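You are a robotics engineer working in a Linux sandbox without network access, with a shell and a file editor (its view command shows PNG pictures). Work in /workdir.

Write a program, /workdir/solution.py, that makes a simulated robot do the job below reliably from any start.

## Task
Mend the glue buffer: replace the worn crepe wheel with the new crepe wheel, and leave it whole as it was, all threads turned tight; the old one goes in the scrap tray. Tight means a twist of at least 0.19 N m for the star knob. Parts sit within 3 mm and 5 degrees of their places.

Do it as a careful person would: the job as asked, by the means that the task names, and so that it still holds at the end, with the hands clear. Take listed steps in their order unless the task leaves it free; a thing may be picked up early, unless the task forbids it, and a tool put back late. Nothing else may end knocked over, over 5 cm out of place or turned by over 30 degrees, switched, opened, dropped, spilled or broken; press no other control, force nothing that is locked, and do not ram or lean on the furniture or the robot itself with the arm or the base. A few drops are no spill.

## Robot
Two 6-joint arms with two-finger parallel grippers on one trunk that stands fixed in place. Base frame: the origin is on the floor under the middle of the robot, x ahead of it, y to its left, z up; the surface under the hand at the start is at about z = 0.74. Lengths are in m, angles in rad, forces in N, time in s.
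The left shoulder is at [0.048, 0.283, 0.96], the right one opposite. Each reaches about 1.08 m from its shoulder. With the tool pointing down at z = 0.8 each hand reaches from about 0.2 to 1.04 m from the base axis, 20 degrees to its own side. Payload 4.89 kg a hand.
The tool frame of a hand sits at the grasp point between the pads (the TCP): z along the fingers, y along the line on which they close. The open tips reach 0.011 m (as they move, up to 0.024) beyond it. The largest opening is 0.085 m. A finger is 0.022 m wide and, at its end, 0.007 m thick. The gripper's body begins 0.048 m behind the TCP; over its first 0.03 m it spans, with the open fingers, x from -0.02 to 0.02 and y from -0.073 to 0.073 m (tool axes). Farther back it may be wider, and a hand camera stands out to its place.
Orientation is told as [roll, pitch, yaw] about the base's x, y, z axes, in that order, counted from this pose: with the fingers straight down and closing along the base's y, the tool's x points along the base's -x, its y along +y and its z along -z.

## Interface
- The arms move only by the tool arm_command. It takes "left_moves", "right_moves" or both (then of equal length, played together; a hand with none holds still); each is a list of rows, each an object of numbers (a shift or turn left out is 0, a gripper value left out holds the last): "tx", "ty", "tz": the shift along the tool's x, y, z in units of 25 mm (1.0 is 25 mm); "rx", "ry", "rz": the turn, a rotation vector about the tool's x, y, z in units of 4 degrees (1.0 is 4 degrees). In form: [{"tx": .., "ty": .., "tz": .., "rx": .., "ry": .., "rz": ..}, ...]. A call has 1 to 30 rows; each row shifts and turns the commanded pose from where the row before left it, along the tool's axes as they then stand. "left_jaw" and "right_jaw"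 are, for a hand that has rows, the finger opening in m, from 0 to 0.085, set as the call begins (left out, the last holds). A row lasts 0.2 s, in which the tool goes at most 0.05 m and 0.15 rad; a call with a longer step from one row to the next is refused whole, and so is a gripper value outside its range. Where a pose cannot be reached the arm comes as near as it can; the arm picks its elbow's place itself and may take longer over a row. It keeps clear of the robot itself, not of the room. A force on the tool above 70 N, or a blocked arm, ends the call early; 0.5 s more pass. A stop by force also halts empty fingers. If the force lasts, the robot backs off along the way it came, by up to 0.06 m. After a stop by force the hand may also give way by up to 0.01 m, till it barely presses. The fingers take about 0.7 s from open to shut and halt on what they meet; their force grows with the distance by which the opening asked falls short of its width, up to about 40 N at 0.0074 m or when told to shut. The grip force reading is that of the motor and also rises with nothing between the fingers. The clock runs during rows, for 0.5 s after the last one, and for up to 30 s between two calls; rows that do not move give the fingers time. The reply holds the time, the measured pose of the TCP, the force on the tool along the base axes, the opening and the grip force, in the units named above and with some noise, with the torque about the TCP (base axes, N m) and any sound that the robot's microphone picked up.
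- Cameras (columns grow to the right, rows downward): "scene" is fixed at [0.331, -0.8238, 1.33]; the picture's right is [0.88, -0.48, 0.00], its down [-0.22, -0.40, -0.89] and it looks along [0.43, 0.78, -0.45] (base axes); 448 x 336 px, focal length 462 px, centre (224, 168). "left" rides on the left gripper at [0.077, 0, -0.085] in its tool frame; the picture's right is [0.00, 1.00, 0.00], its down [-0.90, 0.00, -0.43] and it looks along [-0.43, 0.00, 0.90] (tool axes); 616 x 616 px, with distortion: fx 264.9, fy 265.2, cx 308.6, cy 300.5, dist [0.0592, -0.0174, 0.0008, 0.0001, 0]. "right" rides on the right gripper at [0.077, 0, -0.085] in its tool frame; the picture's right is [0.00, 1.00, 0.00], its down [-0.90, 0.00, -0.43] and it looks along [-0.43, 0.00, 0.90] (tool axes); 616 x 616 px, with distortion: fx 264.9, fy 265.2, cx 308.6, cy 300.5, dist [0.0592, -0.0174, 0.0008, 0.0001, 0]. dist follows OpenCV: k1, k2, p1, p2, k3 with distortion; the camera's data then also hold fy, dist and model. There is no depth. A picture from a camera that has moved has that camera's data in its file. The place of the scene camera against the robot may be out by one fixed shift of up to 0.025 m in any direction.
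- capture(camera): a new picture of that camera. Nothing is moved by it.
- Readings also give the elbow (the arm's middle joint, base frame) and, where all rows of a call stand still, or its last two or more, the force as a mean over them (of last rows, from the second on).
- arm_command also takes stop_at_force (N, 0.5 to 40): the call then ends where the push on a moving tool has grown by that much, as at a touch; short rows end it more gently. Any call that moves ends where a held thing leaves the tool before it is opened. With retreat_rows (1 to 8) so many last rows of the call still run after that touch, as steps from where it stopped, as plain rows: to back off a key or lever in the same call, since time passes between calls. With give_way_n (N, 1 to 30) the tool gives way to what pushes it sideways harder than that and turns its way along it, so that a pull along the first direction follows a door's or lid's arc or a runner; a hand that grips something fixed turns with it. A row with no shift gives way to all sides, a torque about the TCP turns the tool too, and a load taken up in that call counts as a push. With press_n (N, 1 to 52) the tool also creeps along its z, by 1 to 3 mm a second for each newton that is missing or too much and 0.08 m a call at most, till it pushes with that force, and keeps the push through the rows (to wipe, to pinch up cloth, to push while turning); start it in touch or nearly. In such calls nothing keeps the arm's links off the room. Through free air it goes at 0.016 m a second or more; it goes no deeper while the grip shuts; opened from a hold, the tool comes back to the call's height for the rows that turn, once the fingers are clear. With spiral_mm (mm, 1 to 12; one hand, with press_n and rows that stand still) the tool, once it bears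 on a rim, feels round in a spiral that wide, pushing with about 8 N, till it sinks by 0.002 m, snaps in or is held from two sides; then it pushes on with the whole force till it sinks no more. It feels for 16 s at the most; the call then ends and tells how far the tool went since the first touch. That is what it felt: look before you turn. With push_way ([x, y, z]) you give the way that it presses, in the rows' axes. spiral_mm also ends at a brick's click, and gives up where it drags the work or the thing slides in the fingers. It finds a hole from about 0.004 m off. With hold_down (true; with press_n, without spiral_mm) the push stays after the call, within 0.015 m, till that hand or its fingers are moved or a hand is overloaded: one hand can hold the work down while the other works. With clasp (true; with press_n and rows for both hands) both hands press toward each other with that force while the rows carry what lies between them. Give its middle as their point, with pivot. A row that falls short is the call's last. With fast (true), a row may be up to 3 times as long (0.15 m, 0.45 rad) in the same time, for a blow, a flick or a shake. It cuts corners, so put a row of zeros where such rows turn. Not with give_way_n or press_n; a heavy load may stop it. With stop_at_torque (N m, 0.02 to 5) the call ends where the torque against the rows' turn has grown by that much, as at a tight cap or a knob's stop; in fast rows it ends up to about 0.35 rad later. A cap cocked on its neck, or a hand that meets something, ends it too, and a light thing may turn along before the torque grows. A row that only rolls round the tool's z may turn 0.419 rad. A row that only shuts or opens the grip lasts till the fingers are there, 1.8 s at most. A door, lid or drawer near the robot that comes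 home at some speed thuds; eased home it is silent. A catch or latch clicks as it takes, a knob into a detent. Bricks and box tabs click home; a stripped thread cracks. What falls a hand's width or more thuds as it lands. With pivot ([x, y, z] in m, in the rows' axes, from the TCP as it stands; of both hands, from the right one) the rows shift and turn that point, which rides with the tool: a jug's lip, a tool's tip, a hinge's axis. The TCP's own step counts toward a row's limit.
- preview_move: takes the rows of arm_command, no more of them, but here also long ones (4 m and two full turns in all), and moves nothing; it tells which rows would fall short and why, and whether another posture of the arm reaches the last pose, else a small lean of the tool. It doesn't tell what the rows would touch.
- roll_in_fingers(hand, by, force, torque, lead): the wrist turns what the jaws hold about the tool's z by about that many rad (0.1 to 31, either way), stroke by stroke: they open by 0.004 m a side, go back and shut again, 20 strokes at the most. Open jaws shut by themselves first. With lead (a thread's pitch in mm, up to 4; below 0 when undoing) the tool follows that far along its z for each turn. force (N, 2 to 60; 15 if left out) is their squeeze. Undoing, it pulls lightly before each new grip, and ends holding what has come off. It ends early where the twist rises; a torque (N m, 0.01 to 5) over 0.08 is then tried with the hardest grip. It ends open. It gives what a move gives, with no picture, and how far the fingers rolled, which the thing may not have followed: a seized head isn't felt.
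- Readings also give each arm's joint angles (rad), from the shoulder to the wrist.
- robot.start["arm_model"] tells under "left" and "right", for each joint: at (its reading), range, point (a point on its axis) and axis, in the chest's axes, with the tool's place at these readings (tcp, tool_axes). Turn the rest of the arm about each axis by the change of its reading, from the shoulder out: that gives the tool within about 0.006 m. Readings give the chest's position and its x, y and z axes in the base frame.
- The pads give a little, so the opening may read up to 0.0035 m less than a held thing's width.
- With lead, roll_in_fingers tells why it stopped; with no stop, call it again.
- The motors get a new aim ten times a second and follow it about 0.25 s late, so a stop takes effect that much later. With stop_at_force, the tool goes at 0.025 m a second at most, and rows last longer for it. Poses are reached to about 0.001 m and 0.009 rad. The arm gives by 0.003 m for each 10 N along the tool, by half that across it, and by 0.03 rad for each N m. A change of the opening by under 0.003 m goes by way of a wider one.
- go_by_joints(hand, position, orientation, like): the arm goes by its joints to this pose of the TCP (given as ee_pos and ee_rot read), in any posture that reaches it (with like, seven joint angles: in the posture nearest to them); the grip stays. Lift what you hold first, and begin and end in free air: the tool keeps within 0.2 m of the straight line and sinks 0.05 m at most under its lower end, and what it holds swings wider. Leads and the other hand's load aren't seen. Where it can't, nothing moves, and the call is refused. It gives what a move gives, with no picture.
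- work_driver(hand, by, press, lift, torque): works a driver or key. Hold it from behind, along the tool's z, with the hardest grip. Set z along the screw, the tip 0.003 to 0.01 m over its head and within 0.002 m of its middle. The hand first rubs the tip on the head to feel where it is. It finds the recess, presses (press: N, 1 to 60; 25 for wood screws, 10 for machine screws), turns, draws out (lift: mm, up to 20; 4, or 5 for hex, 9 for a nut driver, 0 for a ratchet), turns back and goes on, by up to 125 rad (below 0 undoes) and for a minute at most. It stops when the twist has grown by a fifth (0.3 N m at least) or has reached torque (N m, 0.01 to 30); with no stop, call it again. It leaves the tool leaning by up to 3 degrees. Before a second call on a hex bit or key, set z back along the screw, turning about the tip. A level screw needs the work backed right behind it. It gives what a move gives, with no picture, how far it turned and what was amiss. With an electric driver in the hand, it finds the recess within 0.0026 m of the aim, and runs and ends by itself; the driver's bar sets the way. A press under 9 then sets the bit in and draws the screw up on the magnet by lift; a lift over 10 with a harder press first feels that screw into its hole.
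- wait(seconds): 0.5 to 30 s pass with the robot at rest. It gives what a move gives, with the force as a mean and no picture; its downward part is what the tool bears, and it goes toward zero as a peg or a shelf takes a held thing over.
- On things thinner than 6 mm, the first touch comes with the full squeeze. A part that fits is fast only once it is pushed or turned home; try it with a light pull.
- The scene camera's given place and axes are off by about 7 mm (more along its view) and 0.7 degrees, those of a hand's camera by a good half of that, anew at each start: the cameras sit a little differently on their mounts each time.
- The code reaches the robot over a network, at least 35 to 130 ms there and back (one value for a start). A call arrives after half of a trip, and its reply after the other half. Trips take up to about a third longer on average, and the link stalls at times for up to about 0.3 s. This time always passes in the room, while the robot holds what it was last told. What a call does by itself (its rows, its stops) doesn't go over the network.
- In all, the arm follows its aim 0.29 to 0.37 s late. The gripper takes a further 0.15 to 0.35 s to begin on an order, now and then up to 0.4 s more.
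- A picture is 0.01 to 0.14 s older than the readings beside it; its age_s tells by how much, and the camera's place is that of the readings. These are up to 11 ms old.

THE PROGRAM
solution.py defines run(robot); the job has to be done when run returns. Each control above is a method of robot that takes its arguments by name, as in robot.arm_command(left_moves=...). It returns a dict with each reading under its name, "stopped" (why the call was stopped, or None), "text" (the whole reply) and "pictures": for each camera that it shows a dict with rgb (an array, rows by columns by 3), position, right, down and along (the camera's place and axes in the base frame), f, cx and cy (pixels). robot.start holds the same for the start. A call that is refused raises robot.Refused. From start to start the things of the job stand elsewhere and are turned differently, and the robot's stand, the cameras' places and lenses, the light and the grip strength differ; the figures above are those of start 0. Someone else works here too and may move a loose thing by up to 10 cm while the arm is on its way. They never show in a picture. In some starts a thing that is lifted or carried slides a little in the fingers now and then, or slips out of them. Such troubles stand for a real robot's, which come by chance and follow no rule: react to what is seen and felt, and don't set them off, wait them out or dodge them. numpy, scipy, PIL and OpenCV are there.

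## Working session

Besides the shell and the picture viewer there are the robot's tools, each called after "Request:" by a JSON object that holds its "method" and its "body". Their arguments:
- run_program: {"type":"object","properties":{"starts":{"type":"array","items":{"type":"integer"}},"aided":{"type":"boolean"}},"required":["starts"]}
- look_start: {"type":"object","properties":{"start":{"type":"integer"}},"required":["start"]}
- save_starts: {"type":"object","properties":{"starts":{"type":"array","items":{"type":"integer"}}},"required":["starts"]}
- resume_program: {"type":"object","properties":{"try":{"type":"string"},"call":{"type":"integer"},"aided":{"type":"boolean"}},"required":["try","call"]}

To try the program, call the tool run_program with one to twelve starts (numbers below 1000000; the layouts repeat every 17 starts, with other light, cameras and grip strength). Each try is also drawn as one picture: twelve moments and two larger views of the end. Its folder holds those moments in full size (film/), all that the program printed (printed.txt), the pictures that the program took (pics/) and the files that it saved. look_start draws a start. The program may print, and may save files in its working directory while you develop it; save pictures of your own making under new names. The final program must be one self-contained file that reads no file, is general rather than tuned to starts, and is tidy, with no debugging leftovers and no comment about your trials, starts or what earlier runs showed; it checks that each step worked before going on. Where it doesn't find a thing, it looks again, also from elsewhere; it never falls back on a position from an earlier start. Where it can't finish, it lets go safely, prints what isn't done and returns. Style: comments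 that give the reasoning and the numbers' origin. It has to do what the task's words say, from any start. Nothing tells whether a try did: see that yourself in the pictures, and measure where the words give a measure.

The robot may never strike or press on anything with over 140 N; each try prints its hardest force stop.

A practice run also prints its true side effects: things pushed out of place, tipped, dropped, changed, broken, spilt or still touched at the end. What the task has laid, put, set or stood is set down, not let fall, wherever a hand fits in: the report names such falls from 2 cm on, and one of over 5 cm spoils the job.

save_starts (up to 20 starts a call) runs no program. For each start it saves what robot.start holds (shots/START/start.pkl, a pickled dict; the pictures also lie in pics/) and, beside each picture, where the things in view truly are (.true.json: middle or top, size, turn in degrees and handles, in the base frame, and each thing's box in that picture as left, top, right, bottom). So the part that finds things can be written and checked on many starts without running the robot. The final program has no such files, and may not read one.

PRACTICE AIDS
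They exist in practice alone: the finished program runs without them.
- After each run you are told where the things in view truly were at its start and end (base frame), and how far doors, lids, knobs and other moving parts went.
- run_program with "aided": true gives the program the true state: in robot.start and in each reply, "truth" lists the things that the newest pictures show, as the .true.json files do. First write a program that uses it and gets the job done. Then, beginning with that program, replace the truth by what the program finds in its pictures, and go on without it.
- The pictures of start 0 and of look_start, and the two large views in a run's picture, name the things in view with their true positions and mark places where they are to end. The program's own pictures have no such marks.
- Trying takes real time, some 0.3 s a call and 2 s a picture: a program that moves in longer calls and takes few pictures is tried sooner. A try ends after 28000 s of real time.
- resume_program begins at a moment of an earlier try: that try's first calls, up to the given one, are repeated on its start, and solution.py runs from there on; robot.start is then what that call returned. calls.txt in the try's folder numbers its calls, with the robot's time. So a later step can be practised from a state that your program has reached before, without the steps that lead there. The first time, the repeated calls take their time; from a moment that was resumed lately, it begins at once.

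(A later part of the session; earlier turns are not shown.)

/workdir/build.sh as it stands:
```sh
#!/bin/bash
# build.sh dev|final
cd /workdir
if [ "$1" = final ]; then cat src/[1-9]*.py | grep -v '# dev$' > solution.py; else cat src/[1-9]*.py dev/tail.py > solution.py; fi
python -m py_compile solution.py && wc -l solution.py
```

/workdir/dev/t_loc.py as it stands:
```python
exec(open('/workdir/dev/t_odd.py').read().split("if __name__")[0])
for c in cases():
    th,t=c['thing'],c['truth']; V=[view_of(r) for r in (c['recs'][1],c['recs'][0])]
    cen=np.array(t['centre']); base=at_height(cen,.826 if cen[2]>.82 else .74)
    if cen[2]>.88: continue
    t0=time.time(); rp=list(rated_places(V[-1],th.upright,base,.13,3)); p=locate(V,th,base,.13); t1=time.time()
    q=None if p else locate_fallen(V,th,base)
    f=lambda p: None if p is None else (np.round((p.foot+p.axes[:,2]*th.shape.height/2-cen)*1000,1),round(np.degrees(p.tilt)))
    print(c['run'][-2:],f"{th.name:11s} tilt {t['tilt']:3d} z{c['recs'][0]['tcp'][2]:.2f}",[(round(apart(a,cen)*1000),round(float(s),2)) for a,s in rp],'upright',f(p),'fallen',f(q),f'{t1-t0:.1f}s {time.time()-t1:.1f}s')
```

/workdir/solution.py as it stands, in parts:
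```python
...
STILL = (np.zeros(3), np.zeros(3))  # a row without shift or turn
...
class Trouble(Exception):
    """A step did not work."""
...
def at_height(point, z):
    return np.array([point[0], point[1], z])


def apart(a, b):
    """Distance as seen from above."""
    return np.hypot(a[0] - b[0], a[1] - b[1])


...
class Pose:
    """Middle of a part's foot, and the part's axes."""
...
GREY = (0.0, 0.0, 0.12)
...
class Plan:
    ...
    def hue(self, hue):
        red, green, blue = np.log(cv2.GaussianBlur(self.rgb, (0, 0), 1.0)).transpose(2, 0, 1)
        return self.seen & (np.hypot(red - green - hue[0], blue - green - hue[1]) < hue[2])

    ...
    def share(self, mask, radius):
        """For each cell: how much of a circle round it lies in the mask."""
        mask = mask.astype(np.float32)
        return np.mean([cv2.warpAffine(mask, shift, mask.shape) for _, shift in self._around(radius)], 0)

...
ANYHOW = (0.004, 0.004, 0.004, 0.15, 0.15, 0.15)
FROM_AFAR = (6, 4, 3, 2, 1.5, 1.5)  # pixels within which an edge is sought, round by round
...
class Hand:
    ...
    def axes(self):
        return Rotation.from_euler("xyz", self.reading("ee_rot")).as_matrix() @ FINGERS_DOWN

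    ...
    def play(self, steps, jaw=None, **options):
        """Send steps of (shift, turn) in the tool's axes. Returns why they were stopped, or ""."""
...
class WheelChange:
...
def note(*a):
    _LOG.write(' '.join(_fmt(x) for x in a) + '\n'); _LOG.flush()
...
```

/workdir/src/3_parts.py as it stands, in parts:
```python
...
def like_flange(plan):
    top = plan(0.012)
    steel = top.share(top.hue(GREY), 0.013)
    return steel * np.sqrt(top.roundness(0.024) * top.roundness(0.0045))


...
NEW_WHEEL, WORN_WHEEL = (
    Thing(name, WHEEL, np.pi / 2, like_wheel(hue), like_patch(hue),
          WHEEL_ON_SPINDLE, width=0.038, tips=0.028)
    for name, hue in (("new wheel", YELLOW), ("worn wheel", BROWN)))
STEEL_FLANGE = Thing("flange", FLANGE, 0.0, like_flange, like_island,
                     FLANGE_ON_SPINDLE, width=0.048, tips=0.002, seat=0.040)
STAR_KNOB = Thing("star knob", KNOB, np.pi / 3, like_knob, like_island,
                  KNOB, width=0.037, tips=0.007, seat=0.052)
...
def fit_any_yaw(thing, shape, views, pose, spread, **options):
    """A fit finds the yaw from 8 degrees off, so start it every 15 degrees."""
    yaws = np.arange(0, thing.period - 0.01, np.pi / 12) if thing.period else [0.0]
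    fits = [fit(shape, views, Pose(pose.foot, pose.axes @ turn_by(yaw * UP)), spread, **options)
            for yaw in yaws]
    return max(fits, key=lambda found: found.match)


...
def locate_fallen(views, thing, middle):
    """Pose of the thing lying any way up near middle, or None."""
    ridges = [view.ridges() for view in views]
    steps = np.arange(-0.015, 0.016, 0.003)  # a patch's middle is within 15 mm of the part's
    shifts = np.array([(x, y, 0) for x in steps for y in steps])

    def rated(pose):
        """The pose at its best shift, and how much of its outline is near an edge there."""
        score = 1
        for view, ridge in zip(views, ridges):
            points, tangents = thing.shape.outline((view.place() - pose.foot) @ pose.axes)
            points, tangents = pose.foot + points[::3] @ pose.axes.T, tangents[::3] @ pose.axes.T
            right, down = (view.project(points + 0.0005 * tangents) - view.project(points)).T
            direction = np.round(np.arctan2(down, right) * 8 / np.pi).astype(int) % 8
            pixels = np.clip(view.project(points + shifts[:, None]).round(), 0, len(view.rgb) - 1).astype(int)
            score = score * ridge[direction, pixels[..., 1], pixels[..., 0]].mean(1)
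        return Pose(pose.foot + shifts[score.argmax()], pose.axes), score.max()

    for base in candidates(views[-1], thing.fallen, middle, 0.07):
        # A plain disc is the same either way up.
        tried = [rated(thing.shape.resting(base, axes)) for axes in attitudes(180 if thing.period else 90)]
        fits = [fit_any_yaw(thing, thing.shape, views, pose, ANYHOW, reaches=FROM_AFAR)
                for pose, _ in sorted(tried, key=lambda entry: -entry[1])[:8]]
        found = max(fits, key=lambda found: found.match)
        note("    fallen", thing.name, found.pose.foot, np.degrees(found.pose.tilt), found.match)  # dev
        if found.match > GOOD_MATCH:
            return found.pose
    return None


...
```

View /workdir/a.png

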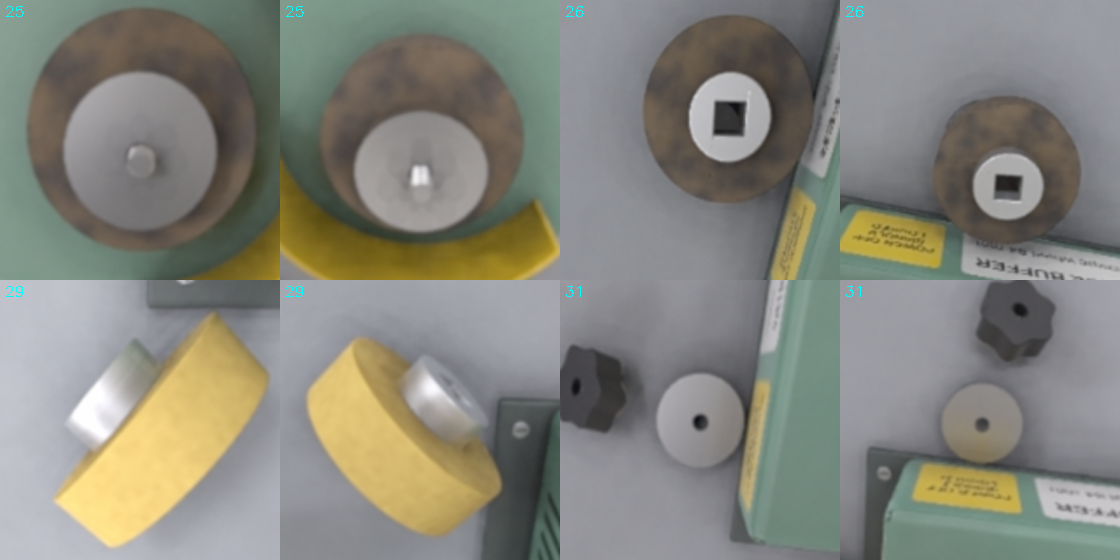

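```bash
cd /workdir && cat > dev/ed.py <<'EOF'
def edit(p, pairs):
    s=open(p).read()
    for a,b in pairs:
        assert s.count(a)==1,(p,a,s.count(a))
        s=s.replace(a,b)
    open(p,'w').write(s)
def between(p,a,b,new):
    s=open(p).read(); i=s.index(a); j=s.index(b,i)
    open(p,'w').write(s[:i]+new+s[j:])
EOF
python - <<'EOF'
exec(open('dev/ed.py').read())
edit('src/3_parts.py',[('''    steel = top.share(top.hue(GREY), 0.013)
''','''    steel = (1 + top.share(top.hue(GREY), 0.013)) / 2  # it may mirror a colour
'''),
('''        fits = [fit_any_yaw(thing, thing.shape, views, pose, ANYHOW, reaches=FROM_AFAR)
                for pose, _ in sorted(tried, key=lambda entry: -entry[1])[:8]]
''','''        poses = [pose for pose, _ in sorted(tried, key=lambda entry: -entry[1])[:6]]
        # The widest drum makes most of the outline, and looks the same turned over.
        _, bottom, top = thing.shape.drums[0]
        poses += [Pose(pose.foot + (bottom + top) * pose.axes[:, 2], pose.axes * [1, -1, -1]) for pose in poses]
        fits = [fit_any_yaw(thing, thing.shape, views, pose, ANYHOW, reaches=FROM_AFAR) for pose in poses]
''')])
EOF
cat > dev/exp_mishap.py <<'EOF'

# ======== practice only: let a part go over the buffer, to exercise the recovery ========
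_carry = WheelChange.carry; _PLAN = {}
def _carry2(self, hand, goal, axes):
    if not _PLAN:
        rng = _PLAN['rng'] = np.random.default_rng(int(1e5 * abs(self.spindle[0] + self.spindle[1] * 7)) + SEED)
        _PLAN['todo'] = [CROSSINGS[k] for k in rng.choice(len(CROSSINGS), DROPS, replace=False)]
    rng, here = _PLAN['rng'], hand.held_base
    out = apart(here, self.spindle) < 0.02
    key = (hand.held, out)
    if key in _PLAN['todo'] and apart(goal, here) > 0.1 and (out or apart(goal, self.spindle) < 0.02):
        _PLAN['todo'].remove(key); thing = hand.held
        way = at_height((goal if out else here) - self.spindle, 0); way /= np.linalg.norm(way)
        r = rng.uniform(0.0, 0.10) if thing is not STEEL_FLANGE else rng.uniform(.06, .10)
        _carry(self, hand, self.spindle + r * way, hand.aim_axes)
        self.places[thing] = hand.held_base; hand.held = None
        hand.play([((0.01 if out else -0.01) * way @ hand.aim_axes, np.zeros(3))] * 2 + [STILL] * 4, jaw=hand.span + 0.01)
        note('LET GO', thing.name, 'out' if out else 'in', r)
        raise Trouble(f'(practice) the {thing.name} was let go')
    return _carry(self, hand, goal, axes)
WheelChange.carry = _carry2
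CROSSINGS = [(STAR_KNOB, True), (STEEL_FLANGE, True), (WORN_WHEEL, True), (NEW_WHEEL, False), (STEEL_FLANGE, False), (STAR_KNOB, False)]
SEED, DROPS = 1, 2
EOF
OMP_NUM_THREADS=1 python dev/t_loc.py | grep -v 'tilt   0\|flange' | cut -c1-24,60-; ./build.sh dev && cat dev/exp_mishap.py >> solution.py
```

```text
23 new wheel   tilt 180  0.06)] upright None fallen (array([ 0.3, -0.5,  0.3]), 180) 0.9s 6.4s
23 worn wheel  tilt  90  0.03)] upright None fallen (array([ 0.1, -0.2,  0.8]), 90) 1.5s 6.2s
23 star knob   tilt  90 .09)] upright None fallen (array([ 0.8,  0.1, -1.4]), 90) 1.4s 4.8s
24 new wheel   tilt 171  0.05)] upright None fallen (array([-0.1, -0.6,  0.7]), 171) 0.9s 5.6s
25 new wheel   tilt 155 0.06)] upright None fallen (array([-0.2,  0.2,  0.3]), 155) 0.9s 5.8s
27 new wheel   tilt   4 .07)] upright (array([-0.6, -1.4, -2. ]), 0) fallen None 1.2s 0.0s
27 star knob   tilt  90  0.15)] upright None fallen (array([-0.3, -0.2,  1.6]), 91) 1.6s 5.3s
28 worn wheel  tilt 180 18, 0.05)] upright None fallen (array([-0.1, -0.3, -0.1]), 180) 0.9s 5.7s
28 star knob   tilt 180  0.01)] upright None fallen (array([ 0.1, -0.3, -1.5]), 180) 1.1s 4.9s
29 new wheel   tilt  90 0.06)] upright None fallen (array([-0.1, -0.1,  0.6]), 90) 1.5s 7.3s
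29 star knob   tilt 180  0.0)] upright None fallen (array([ 0.3,  0.3, -0.1]), 180) 1.5s 6.3s
30 worn wheel  tilt  90  0.05)] upright None fallen (array([-0.2, -0.2, -0.2]), 90) 1.8s 8.2s
30 star knob   tilt 180  0.0)] upright None fallen (array([-0.1, -0.1,  0.3]), 179) 1.7s 7.0s
31 new wheel   tilt 180  0.06)] upright None fallen (array([-0.2, -0. ,  0. ]), 180) 1.1s 7.7s
31 star knob   tilt  44 0.08)] upright None fallen (array([-0.3, -0.3,  0.1]), 45) 2.0s 6.7s
32 new wheel   tilt 180  0.06)] upright None fallen (array([-0.1, -0.4,  0.3]), 180) 1.1s 6.7s
32 star knob   tilt  90 2, 0.04)] upright None fallen (array([ 1.4, -0.3, -1.2]), 93) 1.6s 6.0s
1333 solution.py
```

Request:
{"method": "run_program", "body": {"starts": [23,24,25,26,27,28,29,30,31,32], "aided": true}}

```text
start 23: the program ran to its end; ended at 750 s after 351 calls; force stops 0; side effects: none; picture: runs/020_start23/film.png
truly, at the start (base frame, m): new crepe wheel middle [0.504, -0.08, 0.76], turned -32.0 degrees; steel flange middle [0.75, 0.0, 0.886], turned -90.0 degrees; star knob middle [0.75, 0.0, 0.904], turned -90.0 degrees; worn crepe wheel middle [0.75, 0.0, 0.86], turned -90.0 degrees; scrap tray top [0.652, 0.323, 0.744], turned -59.0 degrees; scrap tray middle [0.652, 0.323, 0.757], turned -59.0 degrees
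truly, at the end (base frame, m): new crepe wheel middle [0.75, 0.0, 0.86], turned 0.0 degrees; steel flange middle [0.75, -0.001, 0.886], turned -166.0 degrees; star knob middle [0.75, 0.0, 0.904], turned 95.0 degrees; worn crepe wheel middle [0.654, 0.323, 0.764], turned 72.0 degrees; scrap tray top [0.652, 0.323, 0.744], turned -59.0 degrees
Attempt 1: (practice) the worn wheel was let go.
Attempt 1: (practice) the new wheel was let go.
Attempt 1: the fingers met something on their way to the flange.
The wheel is changed.

start 24: the program ran to its end; ended at 829 s after 365 calls; force stops 0; side effects: none; picture: runs/020_start24/film.png
truly, at the start (base frame, m): new crepe wheel middle [0.738, -0.228, 0.76], turned -85.0 degrees; steel flange middle [0.75, -0.05, 0.886], turned -90.0 degrees; star knob middle [0.75, -0.05, 0.904], turned -90.0 degrees; worn crepe wheel middle [0.75, -0.05, 0.86], turned -90.0 degrees; scrap tray top [0.785, 0.353, 0.744], turned -103.0 degrees
truly, at the end (base frame, m): new crepe wheel middle [0.75, -0.051, 0.86], turned -90.0 degrees; steel flange middle [0.751, -0.051, 0.886], turned -94.0 degrees; star knob middle [0.75, -0.05, 0.904], turned 93.0 degrees; worn crepe wheel middle [0.787, 0.351, 0.764], turned -47.0 degrees; scrap tray top [0.786, 0.353, 0.744], turned -103.0 degrees
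Attempt 1: (practice) the star knob was let go.
Attempt 2: the fingers met something on their way to the star knob.
Attempt 1: (practice) the new wheel was let go.
The wheel is changed.

start 25: the program ran to its end; ended at 807 s after 388 calls; force stops 0; side effects: none; picture: runs/020_start25/film.png
truly, at the start (base frame, m): new crepe wheel middle [0.793, -0.207, 0.76], turned 41.0 degrees; steel flange middle [0.8, 0.0, 0.886], turned -90.0 degrees; star knob middle [0.8, 0.0, 0.904], turned -90.0 degrees; worn crepe wheel middle [0.8, 0.0, 0.86], turned -90.0 degrees; scrap tray top [0.895, 0.286, 0.744], turned -75.0 degrees
truly, at the end (base frame, m): new crepe wheel middle [0.8, 0.0, 0.86], turned 90.0 degrees; steel flange middle [0.8, 0.0, 0.886], turned -66.0 degrees; star knob middle [0.8, 0.0, 0.904], turned 7.0 degrees; worn crepe wheel middle [0.896, 0.286, 0.764], turned -56.0 degrees; scrap tray top [0.895, 0.286, 0.744], turned -75.0 degrees
Attempt 1: the star knob slipped out of the fingers.
Attempt 1: (practice) the new wheel was let go.
Attempt 1: (practice) the flange was let go.
Attempt 2: the flange slipped out of the fingers.
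Attempt 1: the star knob slipped out of the fingers.
Attempt 1: the worn wheel slipped out of the fingers.
The wheel is changed.

start 26: the program ran to its end; ended at 635 s after 312 calls; force stops 0; side effects: none; picture: runs/020_start26/film.png
truly, at the start (base frame, m): new crepe wheel middle [0.591, -0.425, 0.76], turned -89.0 degrees; steel flange middle [0.75, -0.15, 0.886], turned -90.0 degrees; star knob middle [0.75, -0.15, 0.904], turned -90.0 degrees; worn crepe wheel middle [0.75, -0.15, 0.86], turned -90.0 degrees; scrap tray top [0.805, 0.189, 0.744], turned -115.0 degrees
truly, at the end (base frame, m): new crepe wheel middle [0.75, -0.15, 0.86], turned -91.0 degrees; steel flange middle [0.75, -0.15, 0.886], turned -56.0 degrees; star knob middle [0.75, -0.15, 0.904], turned -1.0 degrees; worn crepe wheel middle [0.805, 0.188, 0.764], turned 87.0 degrees; scrap tray top [0.805, 0.189, 0.744], turned -114.0 degrees
Attempt 1: (practice) the flange was let go.
Attempt 1: (practice) the worn wheel was let go.
The wheel is changed.

start 27: the program ran to its end; ended at 1103 s after 471 calls; force stops 0; side effects: none; picture: runs/020_start27/film.png
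truly, at the start (base frame, m): new crepe wheel middle [0.821, -0.236, 0.76], turned -59.0 degrees; steel flange middle [0.8, 0.0, 0.886], turned -90.0 degrees; star knob middle [0.8, 0.0, 0.904], turned -90.0 degrees; worn crepe wheel middle [0.8, 0.0, 0.86], turned -90.0 degrees; scrap tray top [0.775, 0.29, 0.744], turned -125.0 degrees
truly, at the end (base frame, m): new crepe wheel middle [0.8, -0.001, 0.86], turned 0.0 degrees; steel flange middle [0.799, -0.001, 0.886], turned -47.0 degrees; star knob middle [0.8, 0.0, 0.904], turned -87.0 degrees; worn crepe wheel middle [0.774, 0.291, 0.764], turned -59.0 degrees; scrap tray top [0.775, 0.29, 0.744], turned -125.0 degrees
Attempt 1: (practice) the star knob was let go.
Attempt 2: the star knob was not found.
Attempt 3: the star knob slipped out of the fingers.
Attempt 1: (practice) the flange was let go.
The wheel is changed.

start 28: the program ran to its end; ended at 856 s after 306 calls; force stops 0; side effects: buffer knob on the floor; picture: runs/020_start28/film.png
truly, at the start (base frame, m): new crepe wheel middle [0.51, -0.43, 0.76], turned 61.0 degrees; steel flange middle [0.7, -0.1, 0.886], turned -90.0 degrees; star knob middle [0.7, -0.1, 0.904], turned -90.0 degrees; worn crepe wheel middle [0.7, -0.1, 0.86], turned -90.0 degrees; scrap tray top [0.631, 0.195, 0.744], turned -115.0 degrees; scrap tray middle [0.631, 0.195, 0.757], turned -115.0 degrees
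truly, at the end (base frame, m): new crepe wheel middle [0.51, -0.43, 0.76], turned 61.0 degrees; steel flange middle [0.7, -0.1, 0.886], turned -90.0 degrees; star knob middle [0.455, 0.23, 0.018], turned 28.0 degrees; worn crepe wheel middle [0.7, -0.1, 0.86], turned -90.0 degrees; scrap tray top [0.631, 0.195, 0.744], turned -115.0 degrees
Attempt 1: (practice) the star knob was let go.
Attempt 2: the star knob was not found.
Attempt 3: the star knob was not found.
Attempt 4: the star knob was not found.
Attempt 5: the right hand does not reach [0.78 0.02 0.95].
Not done: take off the star knob; take off the flange; take off the worn wheel; fit the new wheel; fit the flange; screw the star knob tight; put the worn wheel in the scrap tray.

start 29: the program ran to its end; ended at 719 s after 311 calls; force stops 0; side effects: none; picture: runs/020_start29/film.png
truly, at the start (base frame, m): new crepe wheel middle [0.845, -0.323, 0.76], turned 34.0 degrees; steel flange middle [0.8, -0.1, 0.886], turned -90.0 degrees; star knob middle [0.8, -0.1, 0.904], turned -90.0 degrees; worn crepe wheel middle [0.8, -0.1, 0.86], turned -90.0 degrees; scrap tray top [0.888, 0.215, 0.744], turned -87.0 degrees
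truly, at the end (base frame, m): new crepe wheel middle [0.8, -0.1, 0.86], turned 89.0 degrees; steel flange middle [0.8, -0.099, 0.886], turned -91.0 degrees; star knob middle [0.701, 0.335, 0.758], turned -86.0 degrees; worn crepe wheel middle [0.889, 0.214, 0.764], turned 81.0 degrees; scrap tray top [0.888, 0.215, 0.744], turned -87.0 degrees
Attempt 1: (practice) the worn wheel was let go.
Attempt 1: (practice) the star knob was let go.
Attempt 2: the right hand does not reach [0.7  0.33 0.85].
Attempt 3: the right hand does not reach [0.7  0.33 0.85].
Attempt 4: the right hand does not reach [0.7  0.34 0.85].
Attempt 5: the right hand does not reach [0.7  0.34 0.85].
Not done: screw the star knob tight.

start 30: the program ran to its end; ended at 663 s after 320 calls; force stops 0; side effects: none; picture: runs/020_start30/film.png
truly, at the start (base frame, m): new crepe wheel middle [0.773, -0.197, 0.76], turned -130.0 degrees; steel flange middle [0.8, 0.0, 0.886], turned -90.0 degrees; star knob middle [0.8, 0.0, 0.904], turned -90.0 degrees; worn crepe wheel middle [0.8, 0.0, 0.86], turned -90.0 degrees; scrap tray top [0.703, 0.376, 0.744], turned -108.0 degrees
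truly, at the end (base frame, m): new crepe wheel middle [0.8, 0.0, 0.86], turned 180.0 degrees; steel flange middle [0.8, 0.0, 0.886], turned -41.0 degrees; star knob middle [0.8, 0.0, 0.904], turned -127.0 degrees; worn crepe wheel middle [0.704, 0.376, 0.764], turned 21.0 degrees; scrap tray top [0.703, 0.376, 0.744], turned -108.0 degrees
Attempt 1: the worn wheel slipped out of the fingers.
Attempt 1: (practice) the flange was let go.
Attempt 1: (practice) the star knob was let go.
The wheel is changed.

start 31: the program ran to its end; ended at 774 s after 350 calls; force stops 0; side effects: none; picture: runs/020_start31/film.png
truly, at the start (base frame, m): new crepe wheel middle [0.733, -0.388, 0.76], turned 113.0 degrees; steel flange middle [0.75, -0.15, 0.886], turned -90.0 degrees; star knob middle [0.75, -0.15, 0.904], turned -90.0 degrees; worn crepe wheel middle [0.75, -0.15, 0.86], turned -90.0 degrees; scrap tray top [0.689, 0.218, 0.744], turned -113.0 degrees; scrap tray middle [0.689, 0.218, 0.757], turned -113.0 degrees
truly, at the end (base frame, m): new crepe wheel middle [0.75, -0.15, 0.86], turned 90.0 degrees; steel flange middle [0.75, -0.15, 0.886], turned -90.0 degrees; star knob middle [0.75, -0.15, 0.904], turned -137.0 degrees; worn crepe wheel middle [0.689, 0.219, 0.764], turned -98.0 degrees; scrap tray top [0.69, 0.218, 0.744], turned -113.0 degrees
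Attempt 1: (practice) the worn wheel was let go.
Attempt 1: (practice) the new wheel was let go.
The wheel is changed.

start 32: the program ran to its end; ended at 797 s after 288 calls; force stops 0; side effects: none; picture: runs/020_start32/film.png
truly, at the start (base frame, m): new crepe wheel middle [0.646, -0.143, 0.76], turned 142.0 degrees; steel flange middle [0.8, 0.0, 0.886], turned -90.0 degrees; star knob middle [0.8, 0.0, 0.904], turned -90.0 degrees; worn crepe wheel middle [0.8, 0.0, 0.86], turned -90.0 degrees; scrap tray top [0.839, 0.333, 0.744], turned -97.0 degrees
truly, at the end (base frame, m): new crepe wheel middle [0.646, -0.143, 0.76], turned 142.0 degrees; steel flange middle [0.8, 0.0, 0.886], turned -90.0 degrees; star knob middle [0.751, -0.04, 0.837], turned -174.0 degrees; worn crepe wheel middle [0.8, 0.0, 0.86], turned -90.0 degrees; scrap tray top [0.839, 0.333, 0.744], turned -97.0 degrees
Attempt 1: (practice) the star knob was let go.
Attempt 2: the star knob was not found.
Attempt 3: the star knob was not found.
Attempt 4: the fingers missed the star knob.
Attempt 5: the right hand does not reach [0.76 0.3  0.85].
Not done: take off the star knob; take off the flange; take off the worn wheel; fit the new wheel; fit the flange; screw the star knob tight; put the worn wheel in the scrap tray.
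```

```bash
cd /workdir && for s in 23 24 25 26 27 29 30 31; do echo "== $s"; grep '^LET GO\|TROUBLE\|    fallen\|^set down\|^spiral' runs/020_start$s/log.txt | cut -c1-150; done
```

```text
== 23
set down star knob True [ 0.616   0.021  -1.3401] 0.075
set down flange True [ 1.0915 -0.1786 -0.1965] 0.260
LET GO worn wheel out 0.018
TROUBLE (practice) the worn wheel was let go
set down worn wheel True [-0.7289 -0.7709 -0.2023] 0.343
LET GO new wheel in 0.052
TROUBLE (practice) the new wheel was let go
TROUBLE the fingers met something on their way to the flange
    fallen star knob [0.4806 0.0272 0.745 ] 3.143 0.379
    fallen star knob [0.4676 0.0366 0.7451] 46.775 0.756
set down star knob True [ 1.2577 -1.4339  0.227 ] 0.155
spiral star knob -1.759
set down worn wheel True [ 0.5401 -1.1945 -0.2201] 0.074
== 24
LET GO star knob out 0.061
TROUBLE (practice) the star knob was let go
    fallen star knob [ 0.6496 -0.0764  0.8482] 92.582 0.445
    fallen star knob [ 0.7792 -0.412   0.7509] 40.864 0.494
    fallen star knob [ 0.7375 -0.2305  0.7517] 7.831 0.453
    fallen star knob [0.679  0.0749 0.7634] 89.720 0.550
    fallen star knob [ 0.8391 -0.175   0.747 ] 90.371 0.603
TROUBLE the fingers met something on their way to the star knob
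    fallen star knob [ 0.8324 -0.1505  0.7489] 85.426 0.516
    fallen star knob [ 0.7468 -0.2376  0.7593] 53.279 0.491
    fallen star knob [0.6897 0.0509 0.7578] 85.872 0.594
    fallen star knob [ 0.798  -0.4217  0.7587] 68.527 0.518
    fallen star knob [ 0.6643 -0.1017  0.7656] 94.864 0.474
set down star knob True [ 1.5014 -0.1691 -1.3897] 0.044
set down flange True [ 0.6296 -0.3661 -0.0452] 0.264
set down worn wheel True [-0.3288 -1.1276 -0.2914] 0.258
LET GO new wheel in 0.005
TROUBLE (practice) the new wheel was let go
spiral flange 2.192
set down worn wheel True [ 1.202  -2.2647  1.5132] 0.135
== 25
TROUBLE the star knob slipped out of the fingers
set down star knob True [ 0.3588  0.1235 -1.4275] 0.372
set down flange True [ 1.2822  0.3152 -0.458 ] 0.161
set down worn wheel True [-0.6735  0.2973  0.2753] 0.347
LET GO new wheel in 0.007
TROUBLE (practice) the new wheel was let go
LET GO flange in 0.092
TROUBLE (practice) the flange was let go
    fallen flange [0.7269 0.0475 0.7612] 93.276 0.568
TROUBLE the flange slipped out of the fingers
TROUBLE the star knob slipped out of the fingers
    fallen star knob [0.7582 0.0006 0.846 ] 73.080 0.305
    fallen star knob [ 0.8361 -0.3777  0.7508] 24.020 0.422
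spiral star knob -2.490
TROUBLE the worn wheel slipped out of the fingers
set down worn wheel True [0.0964 0.2767 1.2   ] 0.206
== 26
set down star knob True [-1.2864  0.0913 -1.3443] 0.114
LET GO flange out 0.090
TROUBLE (practice) the flange was let go
    fallen flange [ 0.6513 -0.0936  0.8516] 87.127 0.417
set down flange True [ 0.343  -0.4664  0.1542] 0.145
LET GO worn wheel out 0.006
TROUBLE (practice) the worn wheel was let go
set down worn wheel True [0.0331 0.2103 0.0274] 0.207
spiral star knob -1.294
set down worn wheel True [-0.4208 -0.3519 -0.2307] 0.259
== 27
LET GO star knob out 0.044
TROUBLE (practice) the star knob was let go
    fallen star knob [0.7648 0.0183 0.8337] 77.183 0.383
    fallen star knob [ 0.8676 -0.1256  0.7657] 86.514 0.505
    fallen star knob [0.7391 0.1246 0.7602] 85.383 0.522
    fallen star knob [ 0.8649 -0.3485  0.7579] 87.355 0.597
    fallen star knob [ 0.7222 -0.6225  0.7551] 97.676 0.088
    fallen star knob [0.7837 0.0385 0.8411] 86.144 0.388
    fallen star knob [0.7827 0.1305 0.7585] 88.352 0.367
    fallen star knob [ 0.7695 -0.0363  0.8505] 88.794 0.368
    fallen star knob [ 0.348  -0.2616  0.7691] 75.326 0.240
    fallen star knob [0.3681 0.1669 0.7594] 98.412 0.389
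TROUBLE the star knob was not found
    fallen star knob [ 0.6392 -0.0011  0.7654] 179.668 0.908
set down star knob True [-0.228   1.0738 -1.5747] 96.569
    fallen star knob [ 0.5772 -0.1033  0.7594] 92.402 0.850
set down star knob True [-0.5122 -0.2817 -2.213 ] 35.430
    fallen star knob [0.6112 0.0138 0.748 ] 43.991 0.705
TROUBLE the star knob slipped out of the fingers
    fallen star knob [0.5022 0.0476 0.7583] 89.152 0.792
set down star knob True [ 1.237  -1.7946 -3.3679] 34.954
    fallen star knob [ 0.593  -0.0562  0.7479] 45.625 0.790
set down star knob True [ 1.0117 -0.3387  0.2666] 0.182
set down star knob True [ 0.2978 -0.1683 -1.1866] 0.176
LET GO flange out 0.082
TROUBLE (practice) the flange was let go
    fallen flange [0.7027 0.0029 0.8495] 90.088 0.419
    fallen flange [ 0.8606 -0.2503  0.7574] 98.144 0.460
set down flange True [-0.1353 -0.249   0.009 ] 0.224
set down worn wheel True [-0.8638 -0.9339  0.1573] 0.076
spiral star knob -1.667
set down worn wheel True [-0.1017  0.2791 -1.4838] 0.283
== 29
set down star knob True [-0.5846 -0.1217 -1.2034] 0.154
set down flange True [-0.1224 -0.2604 -0.1336] 0.284
LET GO worn wheel out 0.044
TROUBLE (practice) the worn wheel was let go
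set down worn wheel True [-0.1603 -0.7567  2.0523] 0.157
LET GO star knob in 0.079
TROUBLE (practice) the star knob was let go
    fallen star knob [ 0.6923 -0.0985  0.8512] 90.010 0.477
    fallen star knob [0.7696 0.0008 0.7574] 88.960 0.590
    fallen star knob [0.8031 0.1591 0.7554] 77.817 0.493
    fallen star knob [ 0.7707 -0.1996  0.7555] 81.726 0.465
    fallen star knob [ 0.8534 -0.038   0.858 ] 113.536 0.393
    fallen star knob [ 0.8194 -0.4303  0.7581] 86.522 0.469
    fallen star knob [0.6897 0.3339 0.7589] 89.143 0.731
TROUBLE the right hand does not reach [0.7  0.33 0.85]
    fallen star knob [0.6898 0.334  0.7577] 88.535 0.693
TROUBLE the right hand does not reach [0.7  0.33 0.85]
    fallen star knob [0.6896 0.3342 0.7585] 88.005 0.708
TROUBLE the right hand does not reach [0.7  0.34 0.85]
    fallen star knob [0.6896 0.3343 0.7586] 88.860 0.673
TROUBLE the right hand does not reach [0.7  0.34 0.85]
set down worn wheel True [ 0.7538 -0.6875 -1.381 ] 0.080
== 30
set down star knob True [ 1.6653 -0.2421 -1.3058] 0.251
set down flange True [ 1.9782  0.482  -0.1003] 0.200
TROUBLE the worn wheel slipped out of the fingers
set down worn wheel True [-0.7987  0.217  -0.2336] 0.185
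LET GO flange in 0.086
TROUBLE (practice) the flange was let go
LET GO star knob in 0.046
TROUBLE (practice) the star knob was let go
    fallen star knob [ 0.7653 -0.0215  0.8451] 83.582 0.376
set down worn wheel True [ 0.8455  0.5057 -0.6991] 0.125
== 31
set down star knob True [ 0.807  -0.5366 -1.4307] 0.100
set down flange True [ 0.2417 -0.2584  0.1023] 0.096
LET GO worn wheel out 0.058
TROUBLE (practice) the worn wheel was let go
set down worn wheel True [ 0.7793  0.4587 -0.3081] 0.314
LET GO new wheel in 0.091
TROUBLE (practice) the new wheel was let go
    fallen star knob [ 0.6978 -0.2506  0.7459] 81.563 0.438
    fallen star knob [0.7269 0.148  0.7614] 88.360 0.437
    fallen star knob [ 0.6641 -0.1953  0.7553] 90.596 0.541
    fallen star knob [ 0.6817 -0.0182  0.7573] 90.257 0.452
    fallen star knob [ 0.8337 -0.2785  0.7654] 94.983 0.487
set down worn wheel True [-0.3162  0.3217  0.2156] 0.096
```

```bash
cd /workdir && awk '/^LET GO/{f=1} f' runs/020_start32/log.txt | grep -v '^  #[0-9]* t' | sed 's/| new.*| star/| star/; s/| worn.*//' | head -70 | cut -c1-170
```

```text
LET GO star knob out 0.021
TROUBLE (practice) the star knob was let go
  #76 capture | star [0.751, -0.04, 0.837] y-174.0 t180 
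free spot [ 0.5618 -0.0181  0.7405] 0.090
  #78 capture | star [0.751, -0.04, 0.837] y-174.0 t180 
  #80 capture | star [0.751, -0.04, 0.837] y-174.0 t180 
    fit star knob [0.7989 0.0026 0.8935] 0.000 48.543 0.225
    fit star knob [0.7992 0.0009 0.8986] 0.000 16.246 0.246
    fit star knob [ 0.7997 -0.0013  0.905 ] 0.000 48.057 0.235
    fit star knob [ 0.7993 -0.0001  0.9145] 0.000 33.300 0.215
    fit star knob [ 0.7992 -0.      0.8887] 3.807 19.491 0.232
    fit star knob [0.7986 0.0006 0.8986] 1.507 14.703 0.228
    fit star knob [0.8005 0.0013 0.9021] 1.104 10.931 0.240
    fit star knob [0.8009 0.0003 0.9132] 4.274 36.625 0.228
on spindle star knob None
  #82 capture | star [0.751, -0.04, 0.837] y-174.0 t180 
  #84 capture | star [0.751, -0.04, 0.837] y-174.0 t180 
      candidate [ 0.7437 -0.0367  0.8265] 0.135
      candidate [ 0.6867 -0.0887  0.8265] 0.014
      candidate [ 0.8107 -0.0287  0.8265] 0.008
    fit star knob [ 0.7453 -0.0376  0.8265] 0.000 23.497 0.340
    fit star knob [ 0.7427 -0.0368  0.8214] 3.277 39.503 0.373
      candidate [0.7797 0.0253 0.8265] 0.439
    fallen star knob [0.7887 0.0076 0.8555] 94.720 0.345
  #86 capture | star [0.751, -0.04, 0.837] y-174.0 t180 
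      candidate [ 0.8762 -0.1155  0.7405] 0.301
      candidate [ 0.7222 -0.1135  0.7405] 0.299
      candidate [ 0.7782 -0.1195  0.7405] 0.172
      candidate [ 0.7802 -0.0295  0.7405] 0.147
      candidate [ 0.7388 -0.0461  0.8265] 0.148
      candidate [0.8068 0.0019 0.8265] 0.066
      candidate [ 0.6482 -0.1435  0.7405] 0.667
      candidate [ 0.8722 -0.1135  0.7405] 0.624
      candidate [ 0.8362 -0.3755  0.7405] 0.580
      candidate [0.7262 0.1125 0.7405] 0.552
      candidate [0.8128 0.0669 0.8265] 0.341
      candidate [0.7838 0.0319 0.8265] 0.313
  #88 capture | star [0.751, -0.04, 0.837] y-174.0 t180 
  #90 capture | star [0.751, -0.04, 0.837] y-174.0 t180 
      candidate [ 0.7202 -0.1175  0.7405] 0.472
      candidate [ 0.7602 -0.1145  0.7405] 0.210
      candidate [ 0.6982 -0.0745  0.7405] 0.010
    fit star knob [ 0.724  -0.1154  0.7405] 0.000 27.245 0.312
    fit star knob [ 0.7633 -0.1125  0.7405] 0.000 41.300 0.275
    fit star knob [ 0.7263 -0.1143  0.7362] 0.358 15.901 0.354
    fit star knob [ 0.7608 -0.1126  0.7386] 3.264 -3.448 0.297
      candidate [ 0.6462 -0.1435  0.7405] 0.380
    fallen star knob [ 0.6556 -0.1442  0.7491] 22.780 0.370
  #92 capture | star [0.751, -0.04, 0.837] y-174.0 t180 
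  #94 capture | star [0.751, -0.04, 0.837] y-174.0 t180 
      candidate [ 0.8842 -0.1135  0.7405] 0.523
      candidate [ 0.7982 -0.1145  0.7405] 0.265
      candidate [ 0.8392 -0.1155  0.7405] 0.123
    fit star knob [ 0.8843 -0.1129  0.7405] 0.000 29.095 0.303
    fit star knob [ 0.7967 -0.114   0.7405] 0.000 30.298 0.197
    fit star knob [ 0.8402 -0.1149  0.7405] 0.000 24.669 0.214
    fit star knob [ 0.8861 -0.1118  0.7372] 1.344 0.326 0.284
    fit star knob [ 0.7965 -0.1138  0.7397] 0.318 30.851 0.211
    fit star knob [ 0.8402 -0.1149  0.741 ] 0.275 24.644 0.209
      candidate [ 0.8962 -0.1075  0.7405] 0.588
    fallen star knob [ 0.8803 -0.1253  0.7637] 85.936 0.553
  #96 capture | star [0.751, -0.04, 0.837] y-174.0 t180 
  #98 capture | star [0.751, -0.04, 0.837] y-174.0 t180 
      candidate [ 0.9532 -0.4125  0.7405] 0.030
      candidate [ 0.9372 -0.4925  0.7405] 0.015
      candidate [ 0.8402 -0.3675  0.7405] 0.014
      candidate [ 0.8312 -0.3695  0.7405] 0.395
    fallen star knob [ 0.843  -0.3758  0.7614] 58.573 0.511
  #100 capture | star [0.751, -0.04, 0.837] y-174.0 t180 
  #102 capture | star [0.751, -0.04, 0.837] y-174.0 t180 
```

```bash
cd /workdir && for s in 23 24 25 26 27 29 30 31; do echo "== $s"; grep '^in hand\|^pushed\|^spiral' runs/020_start$s/log.txt | grep 'knob' | cut -c1-170; done
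```

```text
== 23
in hand star knob [[-0.9921  0.2014  1.394 ] [ -0.2059   0.7397 -29.4159] [0.5605 0.0502 0.7954]]
in hand star knob [[-0.5774  0.238  -0.7122] [ 0.4222  4.0123 -0.6242] [ 0.5492 -0.0786  0.8048]]
in hand star knob [[-1.5063  0.3829  1.5532] [-0.6528 -0.4678 -0.2296] [ 0.55   -0.0713  0.7938]]
pushed star knob 5 4.335
spiral star knob -1.759
== 24
in hand star knob [[-1.4668 -0.2424  9.5553] [ 0.8061 -1.353   1.7143] [ 0.5366 -0.1122  0.7815]]
in hand star knob [[-1.2907 -0.0304  1.2798] [ 0.375   0.1064 -0.1047] [ 0.5403 -0.1092  0.7912]]
pushed star knob 5 3.737
pushed star knob 15 -1.657
== 25
in hand star knob [[-1.1196  0.1822  1.5725] [ -0.4573   0.2158 -59.7003] [ 0.5015 -0.0819  0.7932]]
in hand star knob [[-1.1602  0.2706  1.5856] [-0.9422  1.1418 -0.4439] [ 0.5032 -0.0823  0.7925]]
in hand star knob [[-1.1968 -0.2538  1.5724] [ 1.7199  0.4804 -0.3498] [ 0.4704 -0.0202  0.7925]]
pushed star knob 5 4.150
spiral star knob -2.490
== 26
in hand star knob [[-1.3274 -0.2434  1.3544] [  0.8416  -0.5401 -30.6453] [ 0.5413 -0.2098  0.7963]]
in hand star knob [[-1.5043  0.1324  1.3033] [ -0.784   -0.3188 -59.7621] [ 0.5379 -0.2074  0.7946]]
pushed star knob 5 4.697
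spiral star knob -1.294
== 27
in hand star knob [[0.4866 0.0407 1.076 ] [ 0.9962 -0.1764  0.2558] [ 0.5682 -0.0998  0.8269]]
in hand star knob [[-0.5525  0.0633  2.4002] [-5.553   1.8699 -0.5401] [0.6102 0.0084 0.8125]]
in hand star knob [[-1.605   2.3562  1.9447] [ 2.854  -1.2911  1.0058] [ 0.5838 -0.0469  0.8132]]
in hand star knob [[ 1.3193  0.1503 -0.0696] [-0.6258  1.0621  1.3413] [0.5041 0.0144 0.8009]]
in hand star knob [[-0.5795  0.0389  3.3533] [ 0.0341 -0.7433 -0.2731] [ 0.5257 -0.1386  0.7929]]
in hand star knob [[-1.6926  0.1543  1.5447] [-0.4382 -0.592  -0.6563] [ 0.5287 -0.1393  0.7946]]
pushed star knob 5 4.533
spiral star knob -1.667
== 29
in hand star knob [[-0.8692  0.1147  0.9476] [ -0.3129   0.8955 -21.2104] [ 0.5902 -0.1599  0.7962]]
in hand star knob [[-1.0145 -0.0048  1.3686] [ 0.4314  1.1045 -0.1406] [ 0.5892 -0.1602  0.7953]]
== 30
in hand star knob [[-1.0716  0.1109  1.5877] [ -0.197    0.6971 -28.4094] [ 0.5927 -0.0606  0.796 ]]
in hand star knob [[-0.9775  0.3014  1.2199] [-0.6745  1.0291 -0.0686] [ 0.5906 -0.0583  0.7948]]
in hand star knob [[-1.4673  0.0722  1.1766] [ 0.2763 -0.4616  1.3789] [ 0.716  -0.2772  0.7948]]
pushed star knob 5 -1.381
== 31
in hand star knob [[-0.8226  0.2039  1.1616] [ -0.688    1.2876 -30.7577] [ 0.5408 -0.2094  0.7964]]
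in hand star knob [[-0.7665  0.1459  1.1913] [-0.2677  0.7898 -0.1388] [ 0.4416 -0.1851  0.7938]]
pushed star knob 5 -1.174
```

```bash
cd /workdir && grep -B12 'TROUBLE the right hand does not' runs/020_start28/log.txt | cut -c1-200; echo; awk '/^LET GO new/{f=1} f' runs/020_start23/log.txt | grep -v 'candidate' | grep -B14 -A3 'TROUBLE the fingers' | cut -c1-260
```

```text
      candidate [0.6764 0.014  0.7397] 0.048
    fit star knob [0.7855 0.0121 0.7397] 0.000 28.936 0.361
    fit star knob [0.7158 0.0106 0.7397] 0.000 -4.363 0.199
    fit star knob [0.7858 0.0127 0.7379] 0.891 29.409 0.369
    fit star knob [0.7172 0.0112 0.7393] 1.185 8.191 0.176
      candidate [0.7894 0.013  0.7397] 0.634
    fallen star knob [0.7824 0.0298 0.7473] 89.978 0.625
  #299 t842.6 r n11 {'jaw': 0.085} [0.491 -0.159 1.071] e [1.4 0.7 1.7] [0.000 -0.003 0.005] F [-0.49 -0.44 -0.22] T 0.000 w 85.000  
  #300 capture | new [0.51, -0.43, 0.76] y61.0 t0 | steel [0.7, -0.1, 0.886] y-90.0 t0 | star [0.455, 0.23, 0.018] y28.0 t90 | worn [0.7, -0.1, 0.86] y-90.0 t0 | scrap [0.631, 0.195, 0.744] y-115.0 t
free spot [ 0.49   -0.16    0.7397] 0.108
  #301 t846.5 r n17 {'jaw': 0.058} [0.775 0.014 0.957] e [-7.4 -6.4  2.4] [-0.004 0.386 1.530] F [-0.7 -0.1  0.4] T 0.000 w 57.800  
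  #302 t847.4 r n3 {'jaw': 0.058} [0.775 0.014 0.957] e [-7.2 -5.8  1.8] [-0.003 0.386 1.538] F [-0.1 -0.7  0.8] T -0.010 w 57.800  
TROUBLE the right hand does not reach [0.78 0.02 0.95]

  #181 t380.0 r n14 {'jaw': 0.085} [0.750 -0.000 0.956] e [-0.4 -0.   0.1] [0.000 0.000 0.379] F [-0.09  0.   -0.1 ] T 0.000 w 84.900  
  #182 capture | new [0.75, 0.0, 0.86] y0.0 t0 | steel [0.44, 0.057, 0.746] y-73.0 t0 | star [0.47, 0.032, 0.755] y-68.0 t44 | worn [0.511, 0.191, 0.76] y57.0 t0 | scrap [0.652, 0.323, 0.744] y-59.0 t | scrap [0.652, 0.323, 0.757] y-59.0 t0
    fit new wheel [0.7494 0.0003 0.84  ] 0.000 0.906 0.980
on spindle new wheel [[-0.6808  0.2655  0.0374] 0.986 0.000]
  #183 t383.5 r n12 {'jaw': 0.085} [0.471 0.019 0.955] e [-0.4  1.5 -0.9] [0.004 0.000 -0.920] F [-0.24  0.21 -0.05] T 0.000 w 84.900  
  #184 capture | new [0.75, 0.0, 0.86] y0.0 t0 | steel [0.44, 0.057, 0.746] y-73.0 t0 | star [0.47, 0.032, 0.755] y-68.0 t44 | worn [0.511, 0.191, 0.76] y57.0 t0 | scrap [0.652, 0.323, 0.744] y-59.0 t | scrap [0.652, 0.323, 0.757] y-59.0 t0
  #185 t387.2 r n14 {'jaw': 0.085} [0.441 0.058 0.956] e [-0.   0.1 -0.4] [0.000 -0.004 0.672] F [-0.38  0.11 -0.15] T -0.020 w 84.900  
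  #186 capture | new [0.75, 0.0, 0.86] y0.0 t0 | steel [0.44, 0.057, 0.746] y-73.0 t0 | star [0.47, 0.032, 0.755] y-68.0 t44 | worn [0.511, 0.191, 0.76] y57.0 t0 | scrap [0.652, 0.323, 0.744] y-59.0 t | scrap [0.652, 0.323, 0.757] y-59.0 t0
    fit flange [0.4406 0.0573 0.7399] 0.000 0.053 0.948
  #187 t390.5 r n7 {'jaw': 0.085} [0.442 0.057 0.793] e [ 1.6 -0.1  0.9] [0.000 -0.002 0.672] F [ 0.19  0.15 -0.31] T 0.000 w 84.900  
  #188 capture | new [0.75, 0.0, 0.86] y0.0 t0 | steel [0.44, 0.057, 0.746] y-73.0 t0 | star [0.47, 0.032, 0.755] y-68.0 t44 | worn [0.511, 0.191, 0.76] y57.0 t0 | scrap [0.652, 0.323, 0.744] y-59.0 t | scrap [0.652, 0.323, 0.757] y-59.0 t0
    fit flange [0.4397 0.057  0.7399] 0.000 0.070 0.931
  #189 t392.1 r n3 {'jaw': 0.068} [0.441 0.058 0.785] e [1.4 0.5 2.7] [-0.004 -0.005 0.681] F [0.69 0.   1.99] T 0.010 w 68.200  
  #190 t393.5 r n5 {'force': 8} [0.441 0.059 0.781] e [ 0.8  1.5 18. ] [-0.009 -0.007 0.682] F [0.5 1.4 2.4] T 0.020 w 68.100 the force on the tool changed by as much as was asked; the commanded pose now lies on the row's line, as far along as the tool got 
TROUBLE the fingers met something on their way to the flange
  #191 t394.8 r n1 {'jaw': 0.084} [0.440 0.058 0.781] e [-0.4  0.7 -0.6] [0.000 0.000 0.674] F [0.14 0.19 1.11] T -0.020 w 83.900  
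  #192 t396.9 r n7  [0.440 0.056 0.954] e [-0.2 -1.  -0.9] [-0.002 0.000 0.674] F [-0.34 -0.52  0.44] T -0.030 w 83.900  
  #193 t400.4 r n14 {'jaw': 0.085} [0.470 0.017 0.955] e [-0.4 -0.1 -0.6] [0.000 0.003 -0.920] F [0.02 0.22 0.3 ] T 0.040 w 83.900  
```

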